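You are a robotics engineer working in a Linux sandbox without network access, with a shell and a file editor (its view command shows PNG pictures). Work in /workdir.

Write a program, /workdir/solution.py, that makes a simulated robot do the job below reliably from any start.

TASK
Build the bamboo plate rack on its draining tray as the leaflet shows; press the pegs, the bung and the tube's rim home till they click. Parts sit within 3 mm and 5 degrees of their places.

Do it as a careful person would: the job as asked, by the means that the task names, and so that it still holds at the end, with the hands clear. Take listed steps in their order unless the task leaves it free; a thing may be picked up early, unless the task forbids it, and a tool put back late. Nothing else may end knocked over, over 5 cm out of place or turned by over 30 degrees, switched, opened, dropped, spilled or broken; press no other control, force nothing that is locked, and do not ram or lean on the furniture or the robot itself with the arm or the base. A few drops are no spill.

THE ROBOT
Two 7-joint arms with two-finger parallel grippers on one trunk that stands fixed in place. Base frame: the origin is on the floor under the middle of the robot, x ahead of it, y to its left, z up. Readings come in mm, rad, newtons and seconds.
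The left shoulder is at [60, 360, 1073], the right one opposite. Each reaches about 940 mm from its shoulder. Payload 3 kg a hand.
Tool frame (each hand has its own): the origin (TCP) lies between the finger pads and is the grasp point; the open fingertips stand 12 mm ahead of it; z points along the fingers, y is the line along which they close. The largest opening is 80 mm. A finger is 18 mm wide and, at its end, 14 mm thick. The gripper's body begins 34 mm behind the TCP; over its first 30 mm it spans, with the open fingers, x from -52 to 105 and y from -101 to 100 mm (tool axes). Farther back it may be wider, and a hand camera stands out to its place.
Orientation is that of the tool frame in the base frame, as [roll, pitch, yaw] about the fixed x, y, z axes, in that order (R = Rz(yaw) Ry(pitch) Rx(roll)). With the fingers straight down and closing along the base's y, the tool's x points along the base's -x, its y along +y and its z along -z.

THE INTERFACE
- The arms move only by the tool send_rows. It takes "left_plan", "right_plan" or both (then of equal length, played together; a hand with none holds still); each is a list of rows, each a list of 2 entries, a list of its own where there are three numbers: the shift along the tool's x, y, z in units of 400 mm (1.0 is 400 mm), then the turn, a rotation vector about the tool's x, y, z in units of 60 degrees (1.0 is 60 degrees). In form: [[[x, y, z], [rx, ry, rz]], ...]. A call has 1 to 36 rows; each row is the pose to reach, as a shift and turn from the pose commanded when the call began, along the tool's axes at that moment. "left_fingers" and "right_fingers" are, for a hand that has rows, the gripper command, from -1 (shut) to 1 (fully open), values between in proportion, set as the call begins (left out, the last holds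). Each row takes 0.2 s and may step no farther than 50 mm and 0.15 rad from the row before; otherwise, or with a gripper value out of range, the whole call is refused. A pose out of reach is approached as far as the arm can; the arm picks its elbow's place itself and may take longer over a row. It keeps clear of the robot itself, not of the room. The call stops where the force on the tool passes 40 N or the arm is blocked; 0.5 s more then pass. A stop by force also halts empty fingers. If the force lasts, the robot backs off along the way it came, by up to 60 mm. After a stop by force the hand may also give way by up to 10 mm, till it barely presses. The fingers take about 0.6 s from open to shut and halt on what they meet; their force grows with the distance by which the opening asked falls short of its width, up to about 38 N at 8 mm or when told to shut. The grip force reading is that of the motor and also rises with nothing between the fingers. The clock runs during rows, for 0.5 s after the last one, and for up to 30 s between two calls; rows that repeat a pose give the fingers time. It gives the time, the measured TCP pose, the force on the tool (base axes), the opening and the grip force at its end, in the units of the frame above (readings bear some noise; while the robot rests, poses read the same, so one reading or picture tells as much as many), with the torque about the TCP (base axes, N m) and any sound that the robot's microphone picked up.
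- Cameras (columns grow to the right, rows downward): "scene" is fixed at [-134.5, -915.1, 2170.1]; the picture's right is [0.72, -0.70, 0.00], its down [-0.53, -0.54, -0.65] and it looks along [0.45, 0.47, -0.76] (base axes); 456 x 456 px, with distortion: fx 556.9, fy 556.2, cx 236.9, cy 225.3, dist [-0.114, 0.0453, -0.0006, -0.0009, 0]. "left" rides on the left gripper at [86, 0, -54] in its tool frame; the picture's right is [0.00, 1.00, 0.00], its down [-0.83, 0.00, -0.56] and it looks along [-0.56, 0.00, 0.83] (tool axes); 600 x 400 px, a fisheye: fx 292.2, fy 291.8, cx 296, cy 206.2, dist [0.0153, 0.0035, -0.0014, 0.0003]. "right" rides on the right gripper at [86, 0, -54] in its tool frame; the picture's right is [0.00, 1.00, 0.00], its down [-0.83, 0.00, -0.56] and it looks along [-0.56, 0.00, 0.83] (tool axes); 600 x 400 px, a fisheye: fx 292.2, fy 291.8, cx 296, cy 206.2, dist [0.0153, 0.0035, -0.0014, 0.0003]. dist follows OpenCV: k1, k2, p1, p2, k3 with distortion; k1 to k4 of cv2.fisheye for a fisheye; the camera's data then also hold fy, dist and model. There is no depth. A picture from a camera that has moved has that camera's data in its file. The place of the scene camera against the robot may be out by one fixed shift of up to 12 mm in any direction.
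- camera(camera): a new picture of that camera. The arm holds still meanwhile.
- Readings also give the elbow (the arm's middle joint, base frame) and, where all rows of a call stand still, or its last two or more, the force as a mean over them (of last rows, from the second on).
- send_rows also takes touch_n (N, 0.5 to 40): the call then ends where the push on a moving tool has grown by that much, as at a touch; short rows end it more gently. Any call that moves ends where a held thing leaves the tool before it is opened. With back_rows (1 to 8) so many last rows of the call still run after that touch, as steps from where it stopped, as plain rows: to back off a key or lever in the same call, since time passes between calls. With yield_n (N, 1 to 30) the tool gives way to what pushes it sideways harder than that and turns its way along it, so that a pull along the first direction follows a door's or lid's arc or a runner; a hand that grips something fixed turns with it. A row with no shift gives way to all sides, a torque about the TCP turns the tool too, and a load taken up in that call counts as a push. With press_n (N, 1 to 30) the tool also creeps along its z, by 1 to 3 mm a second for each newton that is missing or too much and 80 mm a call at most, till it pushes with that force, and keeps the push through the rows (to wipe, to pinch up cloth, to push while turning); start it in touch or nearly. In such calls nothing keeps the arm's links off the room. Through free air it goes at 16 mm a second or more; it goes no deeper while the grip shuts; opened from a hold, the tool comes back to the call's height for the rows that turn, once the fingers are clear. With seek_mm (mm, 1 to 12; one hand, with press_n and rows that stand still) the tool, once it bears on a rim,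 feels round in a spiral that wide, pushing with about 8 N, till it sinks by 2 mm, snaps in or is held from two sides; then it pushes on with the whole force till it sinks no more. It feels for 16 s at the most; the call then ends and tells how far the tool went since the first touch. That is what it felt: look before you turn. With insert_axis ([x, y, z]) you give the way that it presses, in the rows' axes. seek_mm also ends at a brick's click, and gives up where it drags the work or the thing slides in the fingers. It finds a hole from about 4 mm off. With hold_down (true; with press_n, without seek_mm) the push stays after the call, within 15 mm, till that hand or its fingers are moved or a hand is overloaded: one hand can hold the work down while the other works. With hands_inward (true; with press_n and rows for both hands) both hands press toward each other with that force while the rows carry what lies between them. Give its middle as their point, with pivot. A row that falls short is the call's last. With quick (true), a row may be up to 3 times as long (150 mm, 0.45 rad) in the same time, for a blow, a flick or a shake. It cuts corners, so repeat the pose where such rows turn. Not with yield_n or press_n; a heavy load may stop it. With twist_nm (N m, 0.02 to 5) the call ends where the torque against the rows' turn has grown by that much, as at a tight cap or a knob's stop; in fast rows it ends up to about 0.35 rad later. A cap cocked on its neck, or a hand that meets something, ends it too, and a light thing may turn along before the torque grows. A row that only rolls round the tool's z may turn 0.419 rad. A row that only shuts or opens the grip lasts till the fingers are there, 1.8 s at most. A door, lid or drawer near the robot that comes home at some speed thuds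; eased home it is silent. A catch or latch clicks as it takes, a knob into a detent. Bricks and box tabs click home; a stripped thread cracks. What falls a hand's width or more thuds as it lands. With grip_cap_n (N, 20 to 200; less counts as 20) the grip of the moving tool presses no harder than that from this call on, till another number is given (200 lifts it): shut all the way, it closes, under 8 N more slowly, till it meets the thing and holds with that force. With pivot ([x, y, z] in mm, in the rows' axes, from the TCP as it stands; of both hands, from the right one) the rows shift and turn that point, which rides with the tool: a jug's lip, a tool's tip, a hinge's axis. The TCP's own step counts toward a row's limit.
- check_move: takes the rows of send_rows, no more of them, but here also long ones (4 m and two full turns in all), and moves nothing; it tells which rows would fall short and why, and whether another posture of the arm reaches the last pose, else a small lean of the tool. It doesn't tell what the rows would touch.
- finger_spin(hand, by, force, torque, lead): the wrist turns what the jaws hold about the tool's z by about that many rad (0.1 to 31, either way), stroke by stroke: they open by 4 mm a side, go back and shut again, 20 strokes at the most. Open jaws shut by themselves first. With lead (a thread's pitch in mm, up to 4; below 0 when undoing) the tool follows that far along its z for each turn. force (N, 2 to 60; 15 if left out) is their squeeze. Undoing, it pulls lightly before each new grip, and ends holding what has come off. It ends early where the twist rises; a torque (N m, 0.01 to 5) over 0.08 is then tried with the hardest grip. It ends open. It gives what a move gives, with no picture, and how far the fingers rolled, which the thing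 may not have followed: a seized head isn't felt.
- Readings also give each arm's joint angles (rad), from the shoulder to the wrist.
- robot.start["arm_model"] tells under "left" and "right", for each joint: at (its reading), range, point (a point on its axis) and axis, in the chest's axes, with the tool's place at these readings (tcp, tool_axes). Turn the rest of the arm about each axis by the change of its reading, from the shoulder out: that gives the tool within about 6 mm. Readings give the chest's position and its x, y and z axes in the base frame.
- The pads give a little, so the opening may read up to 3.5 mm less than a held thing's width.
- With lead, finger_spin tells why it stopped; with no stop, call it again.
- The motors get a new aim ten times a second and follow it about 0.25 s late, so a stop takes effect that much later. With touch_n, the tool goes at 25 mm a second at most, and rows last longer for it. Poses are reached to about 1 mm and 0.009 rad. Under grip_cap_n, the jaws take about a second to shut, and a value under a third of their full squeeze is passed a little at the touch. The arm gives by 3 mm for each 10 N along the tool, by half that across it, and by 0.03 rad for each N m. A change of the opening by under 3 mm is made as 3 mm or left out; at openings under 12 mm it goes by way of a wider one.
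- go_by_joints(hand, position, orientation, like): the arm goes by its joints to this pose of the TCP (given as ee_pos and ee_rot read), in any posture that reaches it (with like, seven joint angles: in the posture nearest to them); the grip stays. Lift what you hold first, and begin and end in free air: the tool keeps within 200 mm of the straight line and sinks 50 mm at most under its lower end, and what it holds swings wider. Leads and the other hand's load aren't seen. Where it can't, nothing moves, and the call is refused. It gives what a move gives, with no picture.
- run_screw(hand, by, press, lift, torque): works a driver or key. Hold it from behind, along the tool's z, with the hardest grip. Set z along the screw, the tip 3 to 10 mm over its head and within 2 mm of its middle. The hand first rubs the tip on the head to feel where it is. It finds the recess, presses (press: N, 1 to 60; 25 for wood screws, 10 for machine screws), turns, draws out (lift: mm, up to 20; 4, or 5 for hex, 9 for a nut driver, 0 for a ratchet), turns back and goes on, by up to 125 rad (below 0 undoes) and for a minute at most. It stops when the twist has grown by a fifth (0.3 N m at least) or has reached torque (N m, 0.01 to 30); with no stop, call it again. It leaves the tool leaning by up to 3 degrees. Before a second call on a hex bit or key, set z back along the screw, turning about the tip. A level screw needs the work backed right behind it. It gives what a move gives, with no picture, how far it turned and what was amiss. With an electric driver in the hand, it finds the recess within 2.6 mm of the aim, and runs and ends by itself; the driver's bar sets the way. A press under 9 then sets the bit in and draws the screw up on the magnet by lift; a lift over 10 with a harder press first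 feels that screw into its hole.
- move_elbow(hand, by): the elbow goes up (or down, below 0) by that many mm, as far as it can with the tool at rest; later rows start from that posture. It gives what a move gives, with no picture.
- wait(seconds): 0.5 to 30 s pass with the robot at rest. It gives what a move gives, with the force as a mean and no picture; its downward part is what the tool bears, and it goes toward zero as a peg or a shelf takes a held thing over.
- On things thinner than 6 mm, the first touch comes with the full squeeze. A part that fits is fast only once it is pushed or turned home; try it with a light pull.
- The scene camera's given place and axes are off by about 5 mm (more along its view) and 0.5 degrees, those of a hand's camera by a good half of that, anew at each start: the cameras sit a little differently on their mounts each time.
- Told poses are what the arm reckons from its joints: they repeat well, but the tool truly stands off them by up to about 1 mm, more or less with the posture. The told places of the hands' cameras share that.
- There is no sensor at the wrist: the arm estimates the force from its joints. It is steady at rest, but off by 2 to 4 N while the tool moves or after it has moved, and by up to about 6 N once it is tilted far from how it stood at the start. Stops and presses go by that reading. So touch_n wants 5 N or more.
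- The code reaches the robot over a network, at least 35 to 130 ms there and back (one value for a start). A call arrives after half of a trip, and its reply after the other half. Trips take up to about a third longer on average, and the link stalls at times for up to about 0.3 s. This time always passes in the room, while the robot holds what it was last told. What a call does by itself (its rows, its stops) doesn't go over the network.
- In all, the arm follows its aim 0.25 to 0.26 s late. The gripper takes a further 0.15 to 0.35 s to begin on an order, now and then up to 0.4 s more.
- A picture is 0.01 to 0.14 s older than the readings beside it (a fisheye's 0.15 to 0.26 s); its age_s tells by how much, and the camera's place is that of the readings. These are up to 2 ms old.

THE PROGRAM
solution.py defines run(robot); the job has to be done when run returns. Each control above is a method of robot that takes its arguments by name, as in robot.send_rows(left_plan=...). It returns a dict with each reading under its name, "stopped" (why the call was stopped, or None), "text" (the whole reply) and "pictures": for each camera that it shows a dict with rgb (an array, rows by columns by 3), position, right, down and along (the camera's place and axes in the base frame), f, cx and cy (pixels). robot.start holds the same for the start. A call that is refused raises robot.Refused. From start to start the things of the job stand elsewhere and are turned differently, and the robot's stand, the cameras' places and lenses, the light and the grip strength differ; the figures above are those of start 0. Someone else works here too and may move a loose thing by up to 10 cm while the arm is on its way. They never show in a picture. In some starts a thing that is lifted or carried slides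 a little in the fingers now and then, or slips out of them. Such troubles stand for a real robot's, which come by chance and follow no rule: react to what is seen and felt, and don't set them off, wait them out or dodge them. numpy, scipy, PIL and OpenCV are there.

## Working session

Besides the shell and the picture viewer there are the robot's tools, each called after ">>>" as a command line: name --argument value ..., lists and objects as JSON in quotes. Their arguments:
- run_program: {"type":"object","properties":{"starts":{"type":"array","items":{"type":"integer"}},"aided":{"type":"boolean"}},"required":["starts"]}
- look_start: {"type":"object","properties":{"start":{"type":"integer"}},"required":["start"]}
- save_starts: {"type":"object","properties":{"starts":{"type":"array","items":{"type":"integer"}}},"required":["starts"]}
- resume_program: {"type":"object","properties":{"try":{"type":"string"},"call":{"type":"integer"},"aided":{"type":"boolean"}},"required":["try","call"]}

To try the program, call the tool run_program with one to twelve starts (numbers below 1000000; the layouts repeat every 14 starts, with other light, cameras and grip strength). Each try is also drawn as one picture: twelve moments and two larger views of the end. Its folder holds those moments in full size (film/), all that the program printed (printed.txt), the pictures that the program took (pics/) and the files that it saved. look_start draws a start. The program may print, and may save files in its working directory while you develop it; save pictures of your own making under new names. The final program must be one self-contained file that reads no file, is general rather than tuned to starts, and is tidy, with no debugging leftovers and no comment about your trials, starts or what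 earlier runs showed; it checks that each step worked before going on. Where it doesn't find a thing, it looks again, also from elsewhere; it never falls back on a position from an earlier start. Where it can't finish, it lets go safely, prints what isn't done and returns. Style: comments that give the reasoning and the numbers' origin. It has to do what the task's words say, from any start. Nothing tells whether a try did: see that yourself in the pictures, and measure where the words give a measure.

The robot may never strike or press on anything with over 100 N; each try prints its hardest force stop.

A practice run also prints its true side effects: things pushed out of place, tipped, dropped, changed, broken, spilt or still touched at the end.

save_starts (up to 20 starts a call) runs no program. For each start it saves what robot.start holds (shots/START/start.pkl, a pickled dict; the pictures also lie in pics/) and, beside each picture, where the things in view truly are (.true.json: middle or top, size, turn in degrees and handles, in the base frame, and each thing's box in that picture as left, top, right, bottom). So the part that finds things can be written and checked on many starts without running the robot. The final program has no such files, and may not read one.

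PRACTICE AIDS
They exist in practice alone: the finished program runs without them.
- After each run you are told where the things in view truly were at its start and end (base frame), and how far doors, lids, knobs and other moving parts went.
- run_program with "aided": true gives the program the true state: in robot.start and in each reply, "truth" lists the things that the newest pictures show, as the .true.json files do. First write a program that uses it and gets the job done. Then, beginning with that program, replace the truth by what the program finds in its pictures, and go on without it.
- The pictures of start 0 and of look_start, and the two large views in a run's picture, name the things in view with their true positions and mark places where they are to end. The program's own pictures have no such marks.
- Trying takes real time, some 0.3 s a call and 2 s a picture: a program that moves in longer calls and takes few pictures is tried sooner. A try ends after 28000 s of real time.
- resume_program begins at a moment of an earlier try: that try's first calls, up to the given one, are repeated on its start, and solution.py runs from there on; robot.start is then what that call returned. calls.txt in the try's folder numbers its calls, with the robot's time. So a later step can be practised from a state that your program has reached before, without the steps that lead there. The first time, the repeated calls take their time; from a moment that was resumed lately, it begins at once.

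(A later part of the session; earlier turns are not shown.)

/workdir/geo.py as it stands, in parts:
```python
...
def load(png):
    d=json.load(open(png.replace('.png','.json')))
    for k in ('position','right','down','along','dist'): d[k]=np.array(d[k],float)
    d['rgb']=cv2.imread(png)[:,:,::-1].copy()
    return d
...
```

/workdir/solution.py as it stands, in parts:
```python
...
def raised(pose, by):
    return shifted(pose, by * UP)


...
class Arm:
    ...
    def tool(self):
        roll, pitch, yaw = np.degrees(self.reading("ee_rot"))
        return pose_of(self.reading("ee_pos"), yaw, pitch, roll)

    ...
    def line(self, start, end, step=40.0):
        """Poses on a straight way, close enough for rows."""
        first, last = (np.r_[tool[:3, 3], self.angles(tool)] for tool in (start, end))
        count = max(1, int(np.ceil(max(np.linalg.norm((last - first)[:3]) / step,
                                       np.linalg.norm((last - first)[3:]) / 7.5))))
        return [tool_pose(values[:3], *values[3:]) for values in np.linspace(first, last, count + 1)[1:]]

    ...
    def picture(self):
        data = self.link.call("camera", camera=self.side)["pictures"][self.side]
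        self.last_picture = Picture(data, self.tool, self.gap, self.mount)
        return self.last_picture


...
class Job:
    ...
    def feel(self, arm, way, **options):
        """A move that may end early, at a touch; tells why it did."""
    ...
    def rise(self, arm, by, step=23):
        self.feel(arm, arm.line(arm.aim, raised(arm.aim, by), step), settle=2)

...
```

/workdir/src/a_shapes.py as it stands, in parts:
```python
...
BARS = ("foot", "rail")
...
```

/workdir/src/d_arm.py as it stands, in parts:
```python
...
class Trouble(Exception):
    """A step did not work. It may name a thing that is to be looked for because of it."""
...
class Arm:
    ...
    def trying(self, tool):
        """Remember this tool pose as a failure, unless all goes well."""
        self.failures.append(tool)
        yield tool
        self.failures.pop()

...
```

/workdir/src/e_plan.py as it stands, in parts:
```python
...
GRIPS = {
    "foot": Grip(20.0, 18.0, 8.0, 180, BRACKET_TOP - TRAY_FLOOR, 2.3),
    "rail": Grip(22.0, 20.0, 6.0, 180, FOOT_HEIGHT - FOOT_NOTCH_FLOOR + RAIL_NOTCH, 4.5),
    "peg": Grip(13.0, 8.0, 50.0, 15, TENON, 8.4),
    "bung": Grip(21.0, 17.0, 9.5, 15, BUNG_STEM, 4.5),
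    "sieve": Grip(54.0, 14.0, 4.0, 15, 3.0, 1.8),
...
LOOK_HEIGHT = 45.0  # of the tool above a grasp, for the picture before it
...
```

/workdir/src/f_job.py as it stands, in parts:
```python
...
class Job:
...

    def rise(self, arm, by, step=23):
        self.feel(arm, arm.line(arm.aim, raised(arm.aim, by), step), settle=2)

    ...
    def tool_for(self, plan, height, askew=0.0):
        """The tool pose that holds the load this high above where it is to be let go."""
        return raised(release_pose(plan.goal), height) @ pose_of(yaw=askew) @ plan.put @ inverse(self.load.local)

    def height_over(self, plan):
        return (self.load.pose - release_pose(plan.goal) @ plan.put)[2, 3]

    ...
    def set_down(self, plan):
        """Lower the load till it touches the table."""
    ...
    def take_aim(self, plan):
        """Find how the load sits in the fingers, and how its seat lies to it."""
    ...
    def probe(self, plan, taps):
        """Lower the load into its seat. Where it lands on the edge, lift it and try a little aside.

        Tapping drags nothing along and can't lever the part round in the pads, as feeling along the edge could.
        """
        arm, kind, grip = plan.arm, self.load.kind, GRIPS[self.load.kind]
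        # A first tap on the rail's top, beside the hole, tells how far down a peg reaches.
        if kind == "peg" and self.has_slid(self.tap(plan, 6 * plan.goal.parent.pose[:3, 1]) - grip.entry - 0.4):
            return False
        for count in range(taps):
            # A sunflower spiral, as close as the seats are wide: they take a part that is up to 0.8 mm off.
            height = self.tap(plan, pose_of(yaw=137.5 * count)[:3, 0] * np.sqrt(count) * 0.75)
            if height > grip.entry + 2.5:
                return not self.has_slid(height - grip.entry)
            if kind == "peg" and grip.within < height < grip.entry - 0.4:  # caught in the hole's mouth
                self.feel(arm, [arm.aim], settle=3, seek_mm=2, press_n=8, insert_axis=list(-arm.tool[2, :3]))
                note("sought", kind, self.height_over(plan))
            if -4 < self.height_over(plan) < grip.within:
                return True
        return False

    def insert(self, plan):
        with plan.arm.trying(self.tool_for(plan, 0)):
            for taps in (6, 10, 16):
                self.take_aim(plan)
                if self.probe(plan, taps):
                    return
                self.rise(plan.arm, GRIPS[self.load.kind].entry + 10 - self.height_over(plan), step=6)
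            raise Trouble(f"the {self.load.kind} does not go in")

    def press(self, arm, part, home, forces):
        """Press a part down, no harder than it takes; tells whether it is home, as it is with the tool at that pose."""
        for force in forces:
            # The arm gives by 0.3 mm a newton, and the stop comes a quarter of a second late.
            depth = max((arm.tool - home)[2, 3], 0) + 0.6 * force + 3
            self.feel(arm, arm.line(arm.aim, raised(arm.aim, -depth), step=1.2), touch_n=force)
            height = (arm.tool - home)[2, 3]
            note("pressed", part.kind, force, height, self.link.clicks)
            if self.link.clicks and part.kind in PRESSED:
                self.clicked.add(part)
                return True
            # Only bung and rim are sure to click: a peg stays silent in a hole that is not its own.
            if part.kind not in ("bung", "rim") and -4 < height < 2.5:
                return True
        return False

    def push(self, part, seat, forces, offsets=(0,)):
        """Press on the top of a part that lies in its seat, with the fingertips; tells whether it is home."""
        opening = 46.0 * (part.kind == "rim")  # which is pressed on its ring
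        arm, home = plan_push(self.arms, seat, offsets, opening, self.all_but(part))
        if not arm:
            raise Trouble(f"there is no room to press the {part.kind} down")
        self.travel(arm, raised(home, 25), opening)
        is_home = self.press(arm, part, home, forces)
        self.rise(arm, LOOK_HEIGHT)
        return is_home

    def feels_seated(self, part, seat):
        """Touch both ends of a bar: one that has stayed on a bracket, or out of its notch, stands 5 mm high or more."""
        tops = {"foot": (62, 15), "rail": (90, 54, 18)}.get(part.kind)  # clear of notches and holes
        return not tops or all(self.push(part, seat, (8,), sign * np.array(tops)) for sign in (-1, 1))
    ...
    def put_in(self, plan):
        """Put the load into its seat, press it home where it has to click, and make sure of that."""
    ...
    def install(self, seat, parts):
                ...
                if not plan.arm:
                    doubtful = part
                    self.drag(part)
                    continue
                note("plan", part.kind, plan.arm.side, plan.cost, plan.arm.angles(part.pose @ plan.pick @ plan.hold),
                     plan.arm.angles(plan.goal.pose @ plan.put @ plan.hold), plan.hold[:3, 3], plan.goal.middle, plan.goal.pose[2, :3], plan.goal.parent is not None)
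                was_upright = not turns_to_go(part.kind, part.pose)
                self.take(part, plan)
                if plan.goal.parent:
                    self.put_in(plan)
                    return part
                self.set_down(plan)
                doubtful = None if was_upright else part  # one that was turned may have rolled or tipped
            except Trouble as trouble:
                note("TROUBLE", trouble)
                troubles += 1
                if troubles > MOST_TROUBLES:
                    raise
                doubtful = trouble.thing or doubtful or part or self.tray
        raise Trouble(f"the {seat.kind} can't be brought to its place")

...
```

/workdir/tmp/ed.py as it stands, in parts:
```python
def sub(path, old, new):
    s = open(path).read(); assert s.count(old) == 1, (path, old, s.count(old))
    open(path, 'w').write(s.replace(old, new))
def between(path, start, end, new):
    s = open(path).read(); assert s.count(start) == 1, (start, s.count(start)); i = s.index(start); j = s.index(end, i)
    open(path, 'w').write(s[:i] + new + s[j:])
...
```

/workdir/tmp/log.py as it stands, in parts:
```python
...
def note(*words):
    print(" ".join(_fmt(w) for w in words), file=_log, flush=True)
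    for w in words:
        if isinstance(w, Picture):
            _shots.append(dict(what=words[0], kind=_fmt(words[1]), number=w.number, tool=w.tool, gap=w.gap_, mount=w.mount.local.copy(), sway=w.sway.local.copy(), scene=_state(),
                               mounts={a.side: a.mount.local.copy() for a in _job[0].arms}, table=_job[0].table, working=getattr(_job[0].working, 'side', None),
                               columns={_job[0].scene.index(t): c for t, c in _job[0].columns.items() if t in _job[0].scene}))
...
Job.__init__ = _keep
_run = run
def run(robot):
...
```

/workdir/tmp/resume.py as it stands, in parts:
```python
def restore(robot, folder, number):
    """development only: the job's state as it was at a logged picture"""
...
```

```bash
cd /workdir && cat dev.py; ls runs/036_start54 | head; cat tmp/resume.py; cat tmp/x_a.py | head -50
```

```text
import glob,os,json,sys
exec(''.join(open(f).read() for f in sorted(glob.glob('/workdir/src/*.py'))))
import geo
from geo import montage
np.set_printoptions(precision=2,suppress=True,linewidth=170)
MOUNTS={'left':Mount(),'right':Mount()}
CAM=np.eye(4); CAM[:3,:3]=Rotation.from_matrix(np.array([[0,1,0],[-.8272,0,-.5619],[-.5619,0,.8272]]).T).as_matrix(); CAM[:3,3]=[86,0,-54]
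def pic(png,gap=80):
    d=geo.load(png); side='left' if 'left' in png else 'right'
    p=Picture(d,np.eye(4),gap,MOUNTS[side]); p.tool=p.told@inverse(CAM); p.hand.pose=p.tool; p.name=png; return p
def draw(p,things,others=(),scale=2,crop=None,reach=3,gain=1.0):
    im=cv2.resize(np.clip(p.rgb[:,:,::-1]*gain,0,255).astype(np.uint8),None,fx=scale,fy=scale,interpolation=cv2.INTER_CUBIC); allp=[]
    for t in things:
        e=find_edges(p,expected_edges(p,t,[o for o in list(things)+list(others) if o is not t]),reach)
        for q,n,o,f,pl in zip(e['pixels'],e['normals'],e['offset'],e['found'],e['plain']):
            c=(0,255,0) if f and abs(o)<0.7 else (0,255,255) if f and abs(o)<1.3 else (0,0,255) if pl else (255,0,255)
            x=(q+.5)*scale-.5; cv2.circle(im,(int(x[0]*16),int(x[1]*16)),int(16*max(1,scale/3)),c,-1,cv2.LINE_AA,4); allp.append(x)
    if crop and allp:
        a=np.array(allp); lo=np.maximum(a.min(0)-crop,0).astype(int); hi=(a.max(0)+crop).astype(int); im=im[lo[1]:hi[1],lo[0]:hi[0]]
    return np.ascontiguousarray(im[::-1,::-1])
def show(t): return '%s %s yaw %.2f lean %.2f'%(t.kind,t.pose[:3,3],yaw_of(t.pose),lean_of(t.pose))
def fitdims(ps,make,x0,others=(),pose=None,prior=2.0,iters=4,reach=3):
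    """least squares over free shape numbers; make(x) -> Thing with the same sample layout"""
    x=np.array(x0,float)
    for it in range(iters):
        t=make(x); rows=[];res=[];W=[]
        for p in ps:
            e=find_edges(p,expected_edges(p,t,list(others)),reach if it else reach+2); f=e['found']
            if not f.any(): continue
            eye=apply(inverse(t.pose),p.eye); P0,_=t.shape.edges_from(eye)
            from scipy.spatial import cKDTree
            J=[]
            for k in range(len(x)):
                y=x.copy(); y[k]+=1e-3; t2=make(y); P1,_=t2.shape.edges_from(apply(inverse(t2.pose),p.eye))
                idx=cKDTree(P1).query(e['points'][f])[1]
                d=(p.project(apply(t2.pose,P1[idx]))-e['pixels'][f])/1e-3
                J.append(np.sum(d*e['normals'][f],1))
            J=np.array(J).T; ok=np.abs(J).max(1)<30
            rows.append(J[ok]); res.append(e['offset'][f][ok]); W.append(e['weight'][f][ok])
        J=np.vstack(rows); r=np.concatenate(res); w=np.concatenate(W); dx=np.zeros(len(x))
        for sc in (2,1,0.7,0.7):
            ww=w/(1+((r-J@dx)/sc)**2)**2
            A=J.T@(J*ww[:,None])+np.eye(len(x))/prior**2
            dx=np.linalg.solve(A,J.T@(ww*r)+(np.array(x0)-x)/prior**2)
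        x+=dx
    return x,np.sqrt(np.diag(np.linalg.inv(A)))*0.5
import pickle
def shots(run):
    out=[]
    files=sorted(glob.glob(f'/workdir/runs/{run}*/shots.pkl')); folder=os.path.dirname(files[0])
    cams=[int(l.split()[0]) for l in open(folder+'/calls.txt') if l.strip().endswith('camera')]
    pngs=sorted([f for f in glob.glob(folder+'/pics/*.png') if '/000_' not in f],key=lambda f:int(os.path.basename(f).split('_')[0]))
    names=dict(zip(cams,pngs))
    for s in pickle.load(open(files[0],'rb')):
        f=names[s['number']]
        m=Mount(); m.local=s['mount']; p=Picture(geo.load(f),s['tool'],s['gap'],m); p.sway.local=s['sway']; p.name=f
        scene=[Thing(k,pose) for k,pose,_ in s['scene']]
        for t,(k,pose,par) in zip(scene,s['scene']):
            t.held=isinstance(par,str)
            if isinstance(par,int): t.attach(scene[par])
        p.scene=scene; p.what=s['what']; p.kind=s['kind']; p.number=s['number']; out.append(p)
    return out
def view(run,numbers,scale=1.5,cols=2,gain=1.3):
    ps={p.number:p for p in shots(run)}; ims=[]
    for n in numbers:
        p=ps[n]; im=draw(p,[t for t in p.scene if t.kind!='leaflet'],scale=scale,gain=gain)
        cv2.putText(im,f'{n} {p.what} {p.kind}',(5,22),0,0.7,(0,0,255),2); ims.append(im)
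    montage(ims,cols)
class FakeLink:
    def __init__(s):
        st=pickle.load(open('/workdir/shots/0/start.pkl','rb'))
        class R: start=st
        s.robot=R; s.reply=dict(st)
def fake_arms():
    l=FakeLink(); return [Arm(l,'left'),Arm(l,'right')]
def scene_of(run,index=-1):
    s=pickle.load(open(sorted(glob.glob(f'/workdir/runs/{run}*/shots.pkl'))[0],'rb'))[index]
    scene=[Thing(k,pose) for k,pose,_ in s['scene']]
    for t,(k,pose,par) in zip(scene,s['scene']):
        if isinstance(par,int): t.attach(scene[par])
    return scene
def note(*w):
    if VERBOSE[0]:
        def f(x):
            if isinstance(x,(tuple,list)): return '('+' '.join(f(y) for y in x)+')'
            return '%.2f'%x if isinstance(x,(float,np.floating)) else str(x)
        print(*[f(x) for x in w])
VERBOSE=[True]
def table_of(run):
    s=pickle.load(open(sorted(glob.glob(f'/workdir/runs/{run}*/shots.pkl'))[0],'rb'))[-1]
    return cv2.boxPoints(cv2.minAreaRect(np.float32(s['table']).reshape(-1,2)))
calls.txt
film
film.png
log.txt
pics
printed.txt
shots.pkl
solution.py


def restore(robot, folder, number):
    """development only: the job's state as it was at a logged picture"""
    start = pickle.load(open("/workdir/shots/0/start.pkl", "rb"))
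    robot.start.setdefault("arm_model", start["arm_model"])
    job = Job(robot)
    shots = [s for s in pickle.load(open(f"/workdir/runs/{folder}/shots.pkl", "rb")) if s["number"] <= number]
    arms = {arm.side: arm for arm in job.arms}
    last = shots[-1]
    job.scene = [Thing(k, pose) for k, pose, _ in last["scene"]]
    for t, (k, pose, par) in zip(job.scene, last["scene"]):
        if par is not None: t.attach(arms[par] if isinstance(par, str) else job.scene[par])
    job.tray = job.scene[0]; job.tray_origin = job.tray.middle
    if "mounts" in last:
        for arm in job.arms: arm.mount.local = last["mounts"][arm.side]
        job.columns = {job.scene[i]: c for i, c in last["columns"].items()}; job.table = last["table"]; job.working = arms.get(last["working"])
    else:
        arm = min(job.arms, key=lambda a: np.linalg.norm(a.tool - last["tool"])); arm.mount.local = last["mount"]; job.working = arm
        job.table = np.float32([[520, -600], [1000, -600], [1000, 600], [520, 600]])[:, None]
    _count[0] = number
    return job

UNTILT=[45]
def _run(robot):
    job=Job(robot); job.table=np.float32([[512,-690],[1090,-690],[1090,600],[512,600]])
    Arm.picture=lambda s: None
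    rng=np.random.default_rng(3); out=[]
    for arm in job.arms: job.park(arm)
    for k in range(36):
        sign=-1 if k%3 else 1; arm=job.arms[int(sign<0)]
        c=np.array([rng.uniform(600,800),sign*rng.uniform(160,580),750])
        while True:
            g=tool_pose(c+[0,0,15],rng.uniform(0,360),rng.choice([-25,-10,0,20,34,45]))
            if rate(arm,g[None],hand_points(30),[])[0]<1.0: break
        res=[]
        for mode in (999,45):
            UNTILT[0]=mode; job.engage(arm); arm.fell_short=True; job.park(arm); job.working=arm
            try:
                job.look_round(c); q=arm.reading('joint angles')[2]
                job.travel(arm,raised(g,125)); res.append('ok %.2f %.2f %.2f'%(q,arm.reading('joint angles')[2],arm.reading('joint angles')[4]))
            except Trouble as e: res.append('FAIL')
        print(k,arm.side[0],c[:2].round(),arm.angles(g).round()[:2],*res,sep=' | ')
```

```bash
cd /workdir && sed -n 80,104p runs/036_start54/calls.txt; grep -n '#8[5-9]\|#9[0-9]\|#10[0-3]' runs/036_start54/log.txt | cut -c1-170; ls shots/0; python3 -c "
import json,glob
f=sorted(glob.glob('/workdir/shots/0/**/*.true.json',recursive=True))[0]; print(f); print(open(f).read()[:900])"; cat mk.sh; cat tmp/ed.py
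```

```text
80 208.0 s send_rows
81 209.4 s send_rows
82 215.0 s send_rows
83 216.2 s send_rows
84 216.3 s camera
85 217.4 s send_rows
86 219.6 s send_rows
87 221.8 s send_rows
88 226.1 s send_rows
89 226.2 s camera
90 228.2 s send_rows
91 230.5 s send_rows
92 233.6 s send_rows
93 235.6 s send_rows
94 237.0 s send_rows
95 237.1 s camera
96 239.7 s send_rows
97 244.3 s send_rows
98 246.0 s send_rows
99 247.4 s send_rows
100 252.2 s send_rows
101 256.8 s send_rows
102 258.2 s send_rows
103 259.7 s send_rows
104 264.1 s send_rows
122:   #85 t217.4 send l n2  p[815.7 326.4 791.1] F[0.2 0.8 2.2] q3=0.03 gap38.0 
123:   #86 t219.6 send l n8 {'touch_n': 10} p[815.3 327.3 759.7] F[0.3 0.  2.4] q3=0.02 gap38.0 
124:   #87 t221.8 send l n5 {'fingers': -1.0} p[815.3 327.3 759.7] F[0.3 0.  2.5] q3=0.02 gap19.2 
128:   #88 t226.1 send l n18  p[768.1 154.5 793.1] F[-1.4  1.7 -0.7] q3=0.29 gap19.2 
134:   #90 t228.2 send l n3  p[800.6 150.4 792.5] F[-3.7  0.6 -1. ] q3=0.29 gap19.2 
135:   #91 t230.5 send l n8 {'touch_n': 12} p[800.4 150.7 772. ] F[0.1 0.7 0.8] q3=0.28 gap19.2 
136:   #92 t233.6 send l n12 {'touch_n': 7} p[800.8 150.5 764.3] F[0.6 2.5 0.8] q3=0.28 gap19.2 stopped in row 12 (left hand): TOUCH
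138:   #93 t235.6 send l n5 {'fingers': -0.05} p[800.8 150.4 764.3] F[0.2 2.1 0. ] q3=0.28 gap38.3 
139:   #94 t237.0 send l n4  p[800.3 150.2 809.2] F[0.2 2.3 0.1] q3=0.29 gap38.3 
143:   #96 t239.7 send l n5 {'fingers': -1.0} p[798.7 147.5 804.1] F[-1.1  1.5  0.8] q3=0.31 gap0.0 
144:   #97 t244.3 send l n20 {'touch_n': 8} p[798.8 147.6 781.8] F[-1.8  0.3  2.1] q3=0.30 gap0.0 
145:   #98 t246.0 send l n8 {'touch_n': 8} p[799.7 147.4 781.4] F[-2.4  0.5  0.4] q3=0.30 gap0.0 stopped in row 5 (left hand): TOUCH
147:   #99 t247.4 send l n4  p[798.7 147.4 826.4] F[-0.4  0.6 -1. ] q3=0.31 gap0.0 
148:   #100 t252.2 send l n20 {'fingers': -1.0} p[784.9  27.1 806.5] F[0.  2.1 0.6] q3=0.24 gap0.0 
149:   #101 t256.8 send l n20 {'touch_n': 8} p[785.5  26.7 789.1] F[-1.   1.6  2.2] q3=0.24 gap0.0 stopped in row 20 (left hand): TOUCH
151:   #102 t258.2 send l n4  p[785.2  27.2 833.4] F[-1.  -0.3 -1.2] q3=0.25 gap0.0 
153:   #103 t259.7 send l n4  p[785.3  27.9 878.7] F[ 0.7  0.9 -0.4] q3=0.27 gap0.0 
pics
start.pkl
/workdir/shots/0/pics/000_left.true.json
{"time_s": 0.0, "things": [{"name": "draining tray", "centre": [781.0, -101.0, 751.0], "size": [330.0, 190.0, 23.0], "yaw": -109.0, "tilt": 0, "foot_top_z": [740.0, 763.0], "box": [89, 187, 261, 303]}, {"name": "rack foot", "centre": [652.0, 159.0, 752.0], "size": [150.0, 20.0, 24.0], "yaw": -179.0, "tilt": 0, "foot_top_z": [740.0, 764.0], "box": [296, 148, 312, 239]}, {"name": "rack rail", "centre": [743.0, 415.0, 751.0], "size": [226.0, 22.0, 22.0], "yaw": 12.0, "tilt": 0, "foot_top_z": [740.0, 762.0], "box": [426, 183, 453, 282]}, {"name": "rack foot", "centre": [771.0, 211.0, 752.0], "size": [150.0, 20.0, 24.0], "yaw": 169.0, "tilt": 0, "foot_top_z": [740.0, 764.0], "box": [315, 215, 350, 285]}, {"name": "rack rail", "centre":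 [684.0, 320.0, 751.0], "size": [226.0, 22.0, 22.0], "yaw": -165.0, "tilt": 0, "foot_top_z": [740.0, 762.0], "box": [386, 148, 408, 265]}, {"name": "drain sieve
#!/bin/sh
# build solution.py from the sources, plus an optional trial tail
cd /workdir; cat src/*.py > solution.py; for f in "$@"; do cat $f >> solution.py; done; python3 -m py_compile solution.py
def sub(path, old, new):
    s = open(path).read(); assert s.count(old) == 1, (path, old, s.count(old))
    open(path, 'w').write(s.replace(old, new))
def between(path, start, end, new):
    s = open(path).read(); assert s.count(start) == 1, (start, s.count(start)); i = s.index(start); j = s.index(end, i)
    open(path, 'w').write(s[:i] + new + s[j:])
A, B, C, T, D, P, J = ['/workdir/src/%s.py' % n for n in ('a_shapes', 'b_vision', 'c_search', 'c_trace', 'd_arm', 'e_plan', 'f_job')]
```

```bash
cd /workdir && cat > tmp/x_b.py <<'EOF'

def _run(robot):
    job=restore(robot,"036_start54",95); arm=job.arms[0]; job.working=arm
    job.feel(arm, arm.line(arm.aim, raised(arm.aim,-28), step=1.2), touch_n=8)
    print("touch", arm.tool[:3,3])
    job.feel(arm,[arm.aim],settle=3,seek_mm=3,press_n=8,insert_axis=list(-arm.tool[2,:3]))
    print("sought", arm.tool[:3,3], job.link.reply["text"][:400])
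    job.rise(arm,45)
    p=arm.picture(); note("x","foot",p)
EOF
./mk.sh tmp/log.py tmp/resume.py tmp/x_b.py; python3 - <<'EOF'
s=open('/workdir/solution.py').read()
print(s.count('def _run'), s.index('_run = run'), s.index('def _run'))
EOF
```

```text
1 122372 123843
```

>>> resume_program --try "036_start54" --call 100

```text
start 54: the program ran to its end; ended at 264 s after 4 calls; force stops 0; side effects: none; picture: runs/037_start54/film.png
truly, at the start (base frame, mm): draining tray middle [764.0, 93.0, 751.0], turned -8.0 degrees; rack foot middle [636.0, 330.0, 752.0], turned -16.0 degrees; rack rail middle [816.0, 408.0, 751.0], turned -177.0 degrees; rack foot middle [876.0, 313.0, 752.0], turned 165.0 degrees; rack rail middle [797.0, 484.0, 751.0], turned 15.0 degrees; drain sieve middle [921.0, -418.0, 744.0], turned -144.0 degrees; chopstick tube middle [957.0, -329.0, 792.0], turned 111.0 degrees; rack peg middle [670.0, -199.0, 784.0], turned -92.0 degrees; rack peg middle [714.0, -201.0, 784.0], turned -92.0 degrees; rack peg middle [758.0, -203.0, 784.0], turned -92.0 degrees; rack peg middle [802.0, -204.0, 784.0], turned -92.0 degrees; rack peg middle [845.0, -206.0, 784.0], turned -92.0 degrees; rack peg middle [668.0, -243.0, 784.0], turned -92.0 degrees; rack peg middle [712.0, -245.0, 784.0], turned -92.0 degrees; rack peg middle [756.0, -247.0, 784.0], turned -92.0 degrees; rack peg middle [800.0, -248.0, 784.0], turned -92.0 degrees
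truly, at the end (base frame, mm): draining tray middle [734.0, 98.0, 751.0], turned -8.0 degrees; rack foot middle [602.0, 118.0, 756.0], turned -98.0 degrees; rack foot middle [791.0, 89.0, 756.0], turned 81.0 degrees; drain sieve middle [921.0, -418.0, 744.0], turned -144.0 degrees; chopstick tube middle [957.0, -329.0, 792.0], turned 111.0 degrees; rack peg middle [670.0, -199.0, 784.0], turned -92.0 degrees; rack peg middle [714.0, -201.0, 784.0], turned -92.0 degrees; rack peg middle [758.0, -203.0, 784.0], turned -92.0 degrees; rack peg middle [802.0, -204.0, 784.0], turned -92.0 degrees; rack peg middle [845.0, -206.0, 784.0], turned -92.0 degrees; rack peg middle [668.0, -243.0, 784.0], turned -92.0 degrees; rack peg middle [712.0, -245.0, 784.0], turned -92.0 degrees; rack peg middle [756.0, -247.0, 784.0], turned -92.0 degrees; rack peg middle [800.0, -248.0, 784.0], turned -92.0 degrees; rack peg middle [844.0, -250.0, 784.0], turned -92.0 degrees; tube rim middle [730.0, -367.0, 746.0], turned 58.0 degrees
touch [785.6  26.7 789. ]
sought [784.7  29.2 782.8] time: 261.9
left_ee_pos: [784.7, 29.2, 782.8]
left_ee_rot: [3.141, -0.352, 0.52]
left_ft_force: [0.8, 0.2, 2.1]
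left_mean force: [-0.12, 1.01, 5.75]
left_ft_torque: [0.09, 0.15, 0.15]
left_finger_gap: 0.0
left_grasp_force: 28.1
left_joint angles: [0.326, 1.131, 0.232, 1.101, -0.696, 0.82, -1.758]
left_elbow: [357.0, 239.0, 1134.9]
right_ee_pos: [659.3, -499.9, 990.4]
right_ee_rot: [-3.138, 0.0, -3
```

```bash
cd /workdir && mkdir -p old/src9 && cp src/*.py old/src9/ && python3 - <<'EOF'
exec(open('tmp/ed.py').read())
sub(J,'''                self.feel(arm, [arm.aim], settle=3, seek_mm=2, press_n=8, insert_axis=list(-arm.tool[2, :3]))
''','''                self.seek(arm, 2)
''')
sub(J,'''    def rise(self, arm, by, step=23):
''','''    def seek(self, arm, width):
        """Bear down lightly and feel round in a spiral this wide, till the tool sinks."""
        self.feel(arm, [arm.aim], settle=3, seek_mm=width, press_n=8, insert_axis=list(-arm.tool[2, :3]))

    def rise(self, arm, by, step=23):
''')
between(J,'    def insert(self, plan):','    def press(self','''    def insert(self, plan):
        for taps in (6, 10, 16):
            self.take_aim(plan)
            if self.probe(plan, taps):
                return
            self.rise(plan.arm, GRIPS[self.load.kind].entry + 10 - self.height_over(plan), step=6)
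        raise Trouble(f"the {self.load.kind} does not go in")

''')
sub(J,'''        is_home = self.press(arm, part, home, forces)
        self.rise(arm, LOOK_HEIGHT)
''','''        is_home = self.press(arm, part, home, forces)
        if part.kind in BARS and not is_home:  # an end that has stayed on an edge is rubbed about till it drops in
            self.seek(arm, 4)
            note("sought", part.kind, (arm.tool - home)[2, 3])
            is_home = self.press(arm, part, home, forces)
        self.rise(arm, LOOK_HEIGHT)
''')
sub(J,'''                if plan.goal.parent:
                    self.put_in(plan)
                    return part
                self.set_down(plan)
''','''                with plan.arm.trying(self.tool_for(plan, 0)):
                    (self.put_in if plan.goal.parent else self.set_down)(plan)
                if plan.goal.parent:
                    return part
''')
EOF
grep -n "trying" src/*.py; ./lg 036_start38 220 | grep -n -B22 -A8 "pressed peg 36" | grep -v 'view\|fits' | cut -c1-220
```

```text
src/d_arm.py:74:    def trying(self, tool):
src/f_job.py:338:        with arm.trying(part.pose @ plan.pick @ plan.hold) as tool:
src/f_job.py:363:        with arm.trying(self.tool_for(plan, 0)):
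src/f_job.py:586:                with plan.arm.trying(self.tool_for(plan, 0)):
332-refit tray True ([0.04 0.25 0. ] [-0. 0. -0.02]) pic337
334-held peg 0.83 ([-0.75 7.46 0.4 ] [5.62 1.39 -0.01]) pic337
335-sight peg ([0.49 0.01 0. ] [-0.02 0.07 0. ]) ([0.54 -1.36 0. ] [-0. 0. 0.49]) (0.71 8.85) (0.92 160.61) pic337
336-sight peg ([-0.09 -0.02 0. ] [0. -0.03 0. ]) ([0.02 -0.08 0. ] [-0. 0. 0.12]) (0.00 5.00) (0.95 131.91) pic340
337- #342 t783.1 send r n17 {'touch_n': 7} p[801.2 11.4 849.9] F[-0.9 2.6 4.1] q3=0.04 gap11.7 row 8: TOUCH
338-tap peg 11.64 [5.87 1.24] [5.99 1.03]
339- #344 t787.1 send r n17 {'touch_n': 7} p[795.4 10.5 845.5] F[-1. 1.3 3.9] q3=0.02 gap11.7 row 10: TOUCH
340-tap peg 7.50 [0. 0.] [0.04 0.16]
341- #345 t790.4 send r n17 {'touch_n': 15} p[796.2 10.6 842.1] F[-0.4 0.3 4. ] q3=0.02 gap11.7 row 13: TOUCH
342-pressed peg 15 4.10 0
343- #346 t794.6 send r n18 {'touch_n': 24} p[797.7 12. 841.4] F[-0.3 0.7 2.8] q3=-0.02 gap11.7 row 18: TOUCH
344-pressed peg 24 3.40 0
345- #351 t809.0 send r n16 {'touch_n': 24} p[802.8 15.4 861.9] F[-1.7 1.6 5.3] q3=0.41 gap0.0 row 16: TOUCH
346-pressed peg 24 5.04 0
347- #353 t814.7 send r n5 {'touch_n': 36} p[806.1 17.9 857.7] F[-0.4 3.1 6.1] q3=0.40 gap0.0 heard: snap | stops so far: 1, the hardest at 44 N | row 1: the force on the tool passed its limit at 44 N (the readings are f
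348:pressed peg 36 0.84 1
349- #354 t816.1 send r n4 p[806.4 17.4 902.2] F[-0.5 1.6 0.6] q3=0.42 gap0.0 stops so far: 1, the hardest at 44 N
350-PEG 3 3 True
351-plan peg right 0.96 [118.25 40. -0. ] [191.92 40. 0. ] [0. 0. 64.98] [802.69 -23.75 803.26] [-0. 0. 1.] True
352- #355 t821.6 send r n20 {'fingers': -0.47} p[810.1 -233.5 871.8] F[-2.1 2.4 1.1] q3=0.00 gap21.1 stops so far: 1, the hardest at 44 N
353- #356 t822.8 send r n3 {'fingers': -0.47} p[810.1 -233.5 853.6] F[-1.1 1. 0.7] q3=-0.00 gap21.1 stops so far: 1, the hardest at 44 N
355-refit holder True ([0.15 0.31 -0. ] [0. 0. 0.03]) pic357
356- #358 t824.1 send r n2 p[811.1 -233.1 841.2] F[-3.6 2.7 2.5] q3=-0.01 gap21.1 stops so far: 1, the hardest at 44 N
```

```bash
cd /workdir && python3 - <<'EOF'
exec(open('tmp/ed.py').read())
sub(J,'''                with plan.arm.trying(self.tool_for(plan, 0)):
                    (self.put_in if plan.goal.parent else self.set_down)(plan)
                if plan.goal.parent:
                    return part
''','''                if plan.goal.parent:
                    with plan.arm.trying(self.tool_for(plan, 0)):
                        self.put_in(plan)
                    return part
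                self.set_down(plan)
''')
EOF
./mk.sh tmp/log.py
```

```text
(no output)
```

>>> run_program --starts '[54,68,53,46]'

```text
start 54: the program ran to its end; ended at 1384 s after 569 calls; force stops 0; side effects: none; picture: runs/038_start54/film.png
truly, at the start (base frame, mm): draining tray middle [764.0, 93.0, 751.0], turned -8.0 degrees; rack foot middle [636.0, 330.0, 752.0], turned -16.0 degrees; rack rail middle [816.0, 408.0, 751.0], turned -177.0 degrees; rack foot middle [876.0, 313.0, 752.0], turned 165.0 degrees; rack rail middle [797.0, 484.0, 751.0], turned 15.0 degrees; drain sieve middle [921.0, -418.0, 744.0], turned -144.0 degrees; chopstick tube middle [957.0, -329.0, 792.0], turned 111.0 degrees; rack peg middle [670.0, -199.0, 784.0], turned -92.0 degrees; rack peg middle [714.0, -201.0, 784.0], turned -92.0 degrees; rack peg middle [758.0, -203.0, 784.0], turned -92.0 degrees; rack peg middle [802.0, -204.0, 784.0], turned -92.0 degrees; rack peg middle [845.0, -206.0, 784.0], turned -92.0 degrees; rack peg middle [668.0, -243.0, 784.0], turned -92.0 degrees; rack peg middle [712.0, -245.0, 784.0], turned -92.0 degrees; rack peg middle [756.0, -247.0, 784.0], turned -92.0 degrees; rack peg middle [800.0, -248.0, 784.0], turned -92.0 degrees
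truly, at the end (base frame, mm): draining tray middle [735.0, 99.0, 751.0], turned -9.0 degrees; rack foot middle [602.0, 119.0, 756.0], turned -99.0 degrees; rack rail middle [702.0, 143.0, 765.0], turned 172.0 degrees; rack foot middle [792.0, 91.0, 756.0], turned 81.0 degrees; rack rail middle [691.0, 67.0, 765.0], turned 172.0 degrees; chopstick tube middle [861.0, 115.0, 805.0], turned 103.0 degrees; rack peg middle [773.0, 132.0, 804.0], turned -68.0 degrees; rack peg middle [738.0, 138.0, 804.0], turned -23.0 degrees; rack peg middle [702.0, 143.0, 804.0], turned -68.0 degrees; rack peg middle [631.0, 154.0, 804.0], turned -99.0 degrees; rack peg middle [762.0, 56.0, 804.0], turned -83.0 degrees; rack peg middle [726.0, 62.0, 804.0], turned -68.0 degrees; rack peg middle [691.0, 67.0, 804.0], turned -99.0 degrees; rack peg middle [656.0, 72.0, 804.0], turned -99.0 degrees; rack peg middle [619.0, 78.0, 804.0], turned -83.0 degrees; tube rim middle [861.0, 115.0, 856.0], turned -8.0 degrees
The rack is built.

start 68: the program ran to its end; ended at 1078 s after 458 calls; force stops 0; side effects: none; picture: runs/038_start68/film.png
truly, at the start (base frame, mm): draining tray middle [764.0, 93.0, 751.0], turned -8.0 degrees; rack foot middle [636.0, 330.0, 752.0], turned -16.0 degrees; rack rail middle [816.0, 408.0, 751.0], turned -177.0 degrees; rack foot middle [876.0, 313.0, 752.0], turned 165.0 degrees; rack rail middle [797.0, 484.0, 751.0], turned 15.0 degrees; drain sieve middle [921.0, -418.0, 744.0], turned -144.0 degrees; chopstick tube middle [957.0, -329.0, 792.0], turned 111.0 degrees; rack peg middle [670.0, -199.0, 784.0], turned -92.0 degrees; rack peg middle [714.0, -201.0, 784.0], turned -92.0 degrees; rack peg middle [758.0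, -203.0, 784.0], turned -92.0 degrees; rack peg middle [802.0, -204.0, 784.0], turned -92.0 degrees; rack peg middle [845.0, -206.0, 784.0], turned -92.0 degrees; rack peg middle [668.0, -243.0, 784.0], turned -92.0 degrees; rack peg middle [712.0, -245.0, 784.0], turned -92.0 degrees; rack peg middle [756.0, -247.0, 784.0], turned -92.0 degrees; rack peg middle [800.0, -248.0, 784.0], turned -92.0 degrees
truly, at the end (base frame, mm): draining tray middle [731.0, 127.0, 751.0], turned -9.0 degrees; rack foot middle [599.0, 147.0, 756.0], turned -99.0 degrees; rack rail middle [700.0, 170.0, 765.0], turned 171.0 degrees; rack foot middle [789.0, 119.0, 756.0], turned 81.0 degrees; rack rail middle [688.0, 96.0, 765.0], turned -9.0 degrees; drain sieve middle [857.0, 141.0, 748.0], turned -3.0 degrees; chopstick tube middle [1013.0, -332.0, 792.0], turned 108.0 degrees; rack peg middle [771.0, 159.0, 804.0], turned -67.0 degrees; rack peg middle [617.0, 106.0, 804.0], turned -83.0 degrees; rack peg middle [689.0, 96.0, 804.0], turned -98.0 degrees; rack peg middle [724.0, 90.0, 804.0], turned -69.0 degrees; rack peg middle [760.0, 85.0, 804.0], turned -70.0 degrees; tube rim middle [730.0, -367.0, 746.0], turned 58.0 degrees; drain bung middle [844.0, 57.0, 755.0], turned 157.0 degrees; peg holder middle [757.0, -222.0, 747.0], turned -92.0 degrees
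Not finished: no hand can take the tube. Still to be fitted: tube x 1, rim x 1

start 53: the program ran to its end; ended at 990 s after 425 calls; force stops 0; side effects: none; picture: runs/038_start53/film.png
truly, at the start (base frame, mm): draining tray middle [766.0, -76.0, 751.0], turned 174.0 degrees; rack foot middle [650.0, 157.0, 752.0], turned 53.0 degrees; rack rail middle [841.0, 336.0, 751.0], turned -177.0 degrees; rack foot middle [809.0, 220.0, 752.0], turned -33.0 degrees; rack rail middle [674.0, 420.0, 751.0], turned 15.0 degrees; drain sieve middle [684.0, -437.0, 744.0], turned 36.0 degrees; chopstick tube middle [771.0, -439.0, 792.0], turned -71.0 degrees; rack peg middle [610.0, -285.0, 784.0], turned -74.0 degrees; rack peg middle [652.0, -273.0, 784.0], turned -74.0 degrees; rack peg middle [694.0, -261.0, 784.0], turned -74.0 degrees; rack peg middle [737.0, -249.0, 784.0], turned -74.0 degrees; rack peg middle [779.0, -237.0, 784.0], turned -74.0 degrees; rack peg middle [622.0, -328.0, 784.0], turned -74.0 degrees; rack peg middle [664.0, -316.0, 784.0], turned -74.0 degrees; rack peg middle [706.0, -303.0, 784.0], turned -74.0 degrees; rack peg middle [749.0, -291.0, 784.0], turned -74.0 degrees
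truly, at the end (base frame, mm): draining tray middle [730.0, -99.0, 751.0], turned 175.0 degrees; rack foot middle [863.0, -111.0, 756.0], turned 85.0 degrees; rack rail middle [770.0, -64.0, 765.0], turned 175.0 degrees; rack foot middle [672.0, -93.0, 756.0], turned 85.0 degrees; rack rail middle [764.0, -140.0, 765.0], turned 175.0 degrees; chopstick tube middle [605.0, -121.0, 805.0], turned -66.0 degrees; rack peg middle [836.0, -147.0, 804.0], turned -81.0 degrees; rack peg middle [806.0, -67.0, 804.0], turned -80.0 degrees; rack peg middle [770.0, -64.0, 804.0], turned -80.0 degrees; rack peg middle [734.0, -61.0, 804.0], turned -80.0 degrees; rack peg middle [698.0, -57.0, 804.0], turned -50.0 degrees; rack peg middle [842.0, -70.0, 804.0], turned -35.0 degrees; rack peg middle [800.0, -143.0, 804.0], turned -81.0 degrees; rack peg middle [764.0, -140.0, 805.0], turned -81.0 degrees; rack peg middle [728.0, -136.0, 804.0], turned -80.0 degrees; rack peg middle [692.0, -133.0, 804.0], turned -80.0 degrees
The rack is built.

start 46: the program ran to its end; ended at 1031 s after 455 calls; force stops 0; side effects: none; picture: runs/038_start46/film.png
truly, at the start (base frame, mm): draining tray middle [763.0, -51.0, 751.0], turned -179.0 degrees; rack foot middle [832.0, 93.0, 752.0], turned -3.0 degrees; rack rail middle [760.0, 245.0, 751.0], turned 0.0 degrees; rack foot middle [609.0, 151.0, 752.0], turned 151.0 degrees; rack rail middle [711.0, 373.0, 751.0], turned 135.0 degrees; drain sieve middle [583.0, -537.0, 744.0], turned -25.0 degrees; chopstick tube middle [892.0, -231.0, 792.0], turned -20.0 degrees; rack peg middle [717.0, -385.0, 784.0], turned -68.0 degrees; rack peg middle [758.0, -368.0, 784.0], turned -68.0 degrees; rack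 peg middle [799.0, -352.0, 784.0], turned -68.0 degrees; rack peg middle [839.0, -335.0, 784.0], turned -68.0 degrees; rack peg middle [880.0, -318.0, 784.0], turned -68.0 degrees; rack peg middle [734.0, -426.0, 784.0], turned -68.0 degrees; rack peg middle [775.0, -409.0, 784.0], turned -68.0 degrees; rack peg middle [816.0, -392.0, 784.0], turned -68.0 degrees; rack peg middle [856.0, -376.0, 784.0], turned -68.0 degrees
truly, at the end (base frame, mm): draining tray middle [721.0, -63.0, 751.0], turned -179.0 degrees; rack foot middle [662.0, -64.0, 756.0], turned 91.0 degrees; rack rail middle [757.0, -24.0, 765.0], turned 1.0 degrees; rack foot middle [854.0, -61.0, 756.0], turned 91.0 degrees; rack rail middle [758.0, -100.0, 765.0], turned 1.0 degrees; chopstick tube middle [600.0, -99.0, 805.0], turned -20.0 degrees; rack peg middle [686.0, -101.0, 804.0], turned -74.0 degrees; rack peg middle [721.0, -25.0, 804.0], turned -74.0 degrees; rack peg middle [757.0, -24.0, 804.0], turned -74.0 degrees; rack peg middle [794.0, -99.0, 804.0], turned -105.0 degrees; rack peg middle [829.0, -23.0, 804.0], turned -104.0 degrees; rack peg middle [685.0, -25.0, 804.0], turned -59.0 degrees; rack peg middle [722.0, -100.0, 804.0], turned -74.0 degrees; rack peg middle [758.0, -100.0, 804.0], turned -74.0 degrees; rack peg middle [793.0, -23.0, 804.0], turned -29.0 degrees; rack peg middle [830.0, -99.0, 804.0], turned -44.0 degrees
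The rack is built.
```

```bash
cd /workdir && ./st 038 | cut -c1-1500; ./lg 038_start68 220 | grep -v 'view\|fits' | tail -60 | cut -c1-200
```

```text
038_start46 pull left [-45.4  -12.16   0.  ] [-40.   -93.5   19.35] | buR 6.8 6.1 7.3 7.2 2.7 !24 | foR 0.4 (0.9 0.99) poke0.62 poke0.64 | foL 0.5 (0.8 0.94) poke0.70 poke0.80 | raL 0.8 (0.8 0.86) poke0.72 poke0.58 | raL 5.4 0.3 (0.8 0.97) poke0.88 poke0.80 | peR 11.7 -0.0 | pe*5 | peR 12.0 0.0 | pe*5 | siR 2.1 1.6 poke0.63 | tuR 0.5 (1.5 0.65) | riR 2.0 !24
038_start53 pull left [-40.7 -23.5   0. ] [-40.   -93.5   19.98] | buR 2.3 !24 | foR 1.9 (1.0 0.83) poke1.44 poke6.42 ~0.42 poke0.42 | foL <tray is not where it was> down-0.37 {[ 728.13 -100.08 751.25] [-0. -0. 1.] pic108} | foL 1.7 (0.7 0.71) poke6.54 ~0.84 poke0.84 poke0.70 | raL 0.6 (0.3 0.86) poke0.82 poke0.58 | raL 0.5 (0.7 1.00) poke0.68 poke0.29 | pe*1 | peR 12.2 10.9 ~4.90 !15 | pe*8 | siR -0.5 poke0.49 | tuR 0.8 (1.2 0.58) | riR 2.0 !24
038_start54 pull left [-30.91   8.28   0.  ] [-90.  -93.5  17. ] | buL 2.5 !24 | foL 3.8 3.8 0.3 (0.7 0.68) poke1.10 poke1.10 | foL 1.3 (0.5 0.76) poke1.60 poke6.64 ~0.64 poke0.94 | raL 0.5 (0.7 0.92) poke0.48 poke0.68 | raL <rail slip> {[795.78 432.69 751.01] [-0. -0. -1.] pic150} | raL>rest <rail slip> {[606.2 306.31 751.01] [ 0. -0. -1.] pic167} | raL>rest down-1.69 {[622.02 321.85 853. ] [-1. 0. -0.] pic191} | raR>rest down-0.23 {[659.14 356.7 751.01] [-0. -0. 1.] pic218} | raL 0.7 (0.2 0.92) poke0.49 poke0.38 | peL 11.7 10.3 ~0.91 !15 | pe*1 | peR 12.1 11.0 ~0.99 !15 | pe*2 | peR 12.1 5.5 !24 | pe*1 | peR 12.2 6.3 !24 | pe*2 | siR>rest down-0.40 | siL <sieve slip> {[764.33 -39.7 744.5 ] [-0. -0. 1.] pic462} | siR>rest down0.24 | siL -0.1 poke1.05 | tuR>rest down-0.75 | tuL 0.4 (1.7 0.61) | riR>rest down0.30 | riL 1.7 !24
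038_start68 pull left [-33.23  33.23   0.  ] [-90.  -93.5  17. ] | buL 2.5 !24 | foL 0.4 (1.4 0.87) poke1.30 poke1.40 | foL 6.2 0.4 (0.9 0.90) poke1.40 poke1.39 | raL 0.3 (0.7 0.93) poke1.39 poke1.47 | raL 0.4 (0.4 0.91) poke1.40 poke1.57 | peL 12.1 10.4 ~0.60 !15 | pe*2 | peR 12.0 10.4 ~-0.21 !15 | pe*1 | peR 12.1 -0.2 | pe*1 | peR 12.2 10.1 ~1.19 !15 | pe*1 | peR 12.2 5.4 !24 | peR 12.4 10.5 ~4.89 !15 | siR>rest down-1.22 | siL 0.5 poke1.53 | tuR>rest <tube is not where it was> {[1014.24 -330.06 792.5 ] [-0. 0. 1.] pic410} DRAGtube None <no hand can take tube> {[1014.36 -330.35 792.5 ] [-0. 0. 1.] pic419} DRAGtube None <no hand can take tube> {[1014.24 -330.17 792.5 ] [-0. 0. 1.] pic428} DRAGtube None <no hand can take tube> {[1014.34 -330.12 792.5 ] [-0. 0. 1.] pic437} DRAGtube None <no hand can take tube> {[1014.3 -330.29 792.5 ] [-0. 0. 1.] pic446} DRAGtube None <no hand can take tube> {[1014.34 -330.22 792.5 ] [-0. 0. 1.] pic455} DRAGtube None <no hand can take tube>
plan peg right 0.00 [-1.82 0. 0. ] [-8.39 -0.01 0.01] [0. 0. 62.] [651.04 101.52 803.24] [0. 0. 1.] True
refit holder True ([-0.29 0.45 -0. ] [-0. 0. 0.]) pic344
gripped 12.40 ([-0.82 0.15 0.5 ] [0.09 -0. -0.24])
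refit tray True ([0.29 0.88 -0. ] [-0. -0. 0.13]) pic350
held peg 0.97 ([0.85 1.22 -2. ] [-0.18 -0.46 -0. ]) pic350
sight peg ([0.22 -0.02 -0.03] [-0.3 -0.18 0. ]) ([1.05 0.8 -0. ] [0. -0. -0.1]) (1.00 47.16) (0.99 115.61) pic350
sight peg ([0.06 0.03 0. ] [-0.06 0.01 -0. ]) ([0.35 0.08 -0. ] [0. -0. -0.03]) (0.88 7.56) (0.99 123.87) pic353
 #355 t840.1 send r n17 {'touch_n': 7} p[654.4 107. 837.9] F[-1.5 0.1 0.6] q3=-0.00 gap12.4 row 8: TOUCH
tap peg 12.43 [0.87 5.94] [1.27 5.73]
 #357 t843.6 send r n17 {'touch_n': 7} p[653.4 101.3 836.5] F[0.6 -1.4 1.1] q3=-0.00 gap12.4 row 7: TOUCH
tap peg 10.50 [0. 0.] [0.26 0.02]
 #358 t846.0 send r n4 {'seek_mm': 2, 'press_n': 8} p[653.9 101.9 830.9] F[0. 0.1 2.7] q3=-0.00 gap12.4 the right went: [0.6, 0.4, -5.6] | row 4: SANK
sought peg 4.89
 #359 t849.3 send r n15 {'touch_n': 15} p[654.6 102.1 825.6] F[0.1 -0.5 2. ] q3=-0.00 gap12.4 heard: snap | row 14: TOUCH
pressed peg 15 -0.40 1
PEG 1 1 True
plan sieve right 3.51 [180. 34. 0.] [-45. 34. -0.] [0. 0. 18.98] [580. 0. 744.5] [0. 0. 1.] False
refit sieve True ([0.94 -0.01 -0. ] [-0. -0. -0.]) pic364
gripped 52.60 ([-0.23 0.01 0.66] [0.15 -0.08 -0.09])
held sieve 0.83 ([-0.86 -1.62 -1.12] [-0.09 0.01 0. ]) pic371
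 #372 t884.5 send r n19 {'touch_n': 6} p[579.3 0.3 758.2] F[0. -0.4 2. ] q3=-0.27 gap52.6 row 16: TOUCH
down sieve -1.22 ([-0.3 -1.35 -1.22] [-0.19 -0.11 -0.37])
plan sieve left 0.17 [-165. 20. 0.] [-158.45 20.01 -0. ] [0. 0. 18.35] [856.29 144.64 748.02] [-0. -0. 1.] True
refit sieve True ([-2.5 1.07 -0. ] [-0. 0. -0.]) pic379
gripped 52.20 ([-0.13 0.14 -0.09] [0.05 -0. -0.06])
refit tray True ([0.37 -2.17 0. ] [-0. 0. -0.22]) pic385
held sieve 0.40 ([-0.61 0.63 -0.46] [0.09 0.03 -0. ]) pic385
sight sieve ([-0.8 0.32 -0.01] [0.05 0.03 0. ]) ([0.12 -0.04 -0. ] [0. 0. 0.03]) (0.38 54.66) (0.99 102.04) pic385
sight sieve ([0.05 -0.09 -0.01] [0.02 -0.02 -0. ]) ([-0.03 0.05 -0. ] [0. 0. 0.02]) (0.29 47.67) (0.99 83.00) pic388
 #390 t926.4 send l n10 {'touch_n': 7} p[856.2 142.6 778.4] F[0.2 0.7 3.3] q3=0.25 gap52.2 row 10: TOUCH
tap sieve 0.48 [0. 0.] [0.39 0.17]
 #395 t938.2 send l n9 {'touch_n': 10} p[861.2 143.1 768.4] F[-0.3 2. 1.4] q3=0.27 gap0.0 row 7: TOUCH
pressed sieve 10 1.53 0
plan tube right 2.89 [165.06 50. -0. ] [165. 50. 0.] [0. 0. 94.61] [580.01 0. 792.5 ] [0. 0. 1.] False
refit tube False ([0. 0. 0.] [0. 0. 0.]) pic401
TROUBLE the tube is not where it was
 trace tube 0.92 [1015.15 -331.01 790.93] [-0. -0.02 1. ]
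found tube ((tube True)) [1014.24 -330.06 792.5 ] [-0. 0. 1.] pic410
drag tube None
TROUBLE no hand can take the tube
 trace tube 0.96 [1014.34 -329.97 791.71] [-0.02 0.01 1. ]
found tube ((tube True)) [1014.36 -330.35 792.5 ] [-0. 0. 1.] pic419
drag tube None
TROUBLE no hand can take the tube
 trace tube 0.96 [1014.21 -329.81 792.23] [-0.01 -0.01 1. ]
found tube ((tube True)) [1014.24 -330.17 792.5 ] [-0. 0. 1.] pic428
drag tube None
TROUBLE no hand can take the tube
 trace tube 0.95 [1014.98 -330.08 792.38] [-0.02 0. 1. ]
found tube ((tube True)) [1014.34 -330.12 792.5 ] [-0. 0. 1.] pic437
drag tube None
TROUBLE no hand can take the tube
 trace tube 0.96 [1014.08 -329.53 791.58] [-0.01 -0.02 1. ]
found tube ((tube True)) [1014.3 -330.29 792.5 ] [-0. 0. 1.] pic446
drag tube None
TROUBLE no hand can take the tube
 trace tube 0.96 [1014.64 -329.55 791.49] [0. -0.02 1. ]
found tube ((tube True)) [1014.34 -330.22 792.5 ] [-0. 0. 1.] pic455
drag tube None
TROUBLE no hand can take the tube
```

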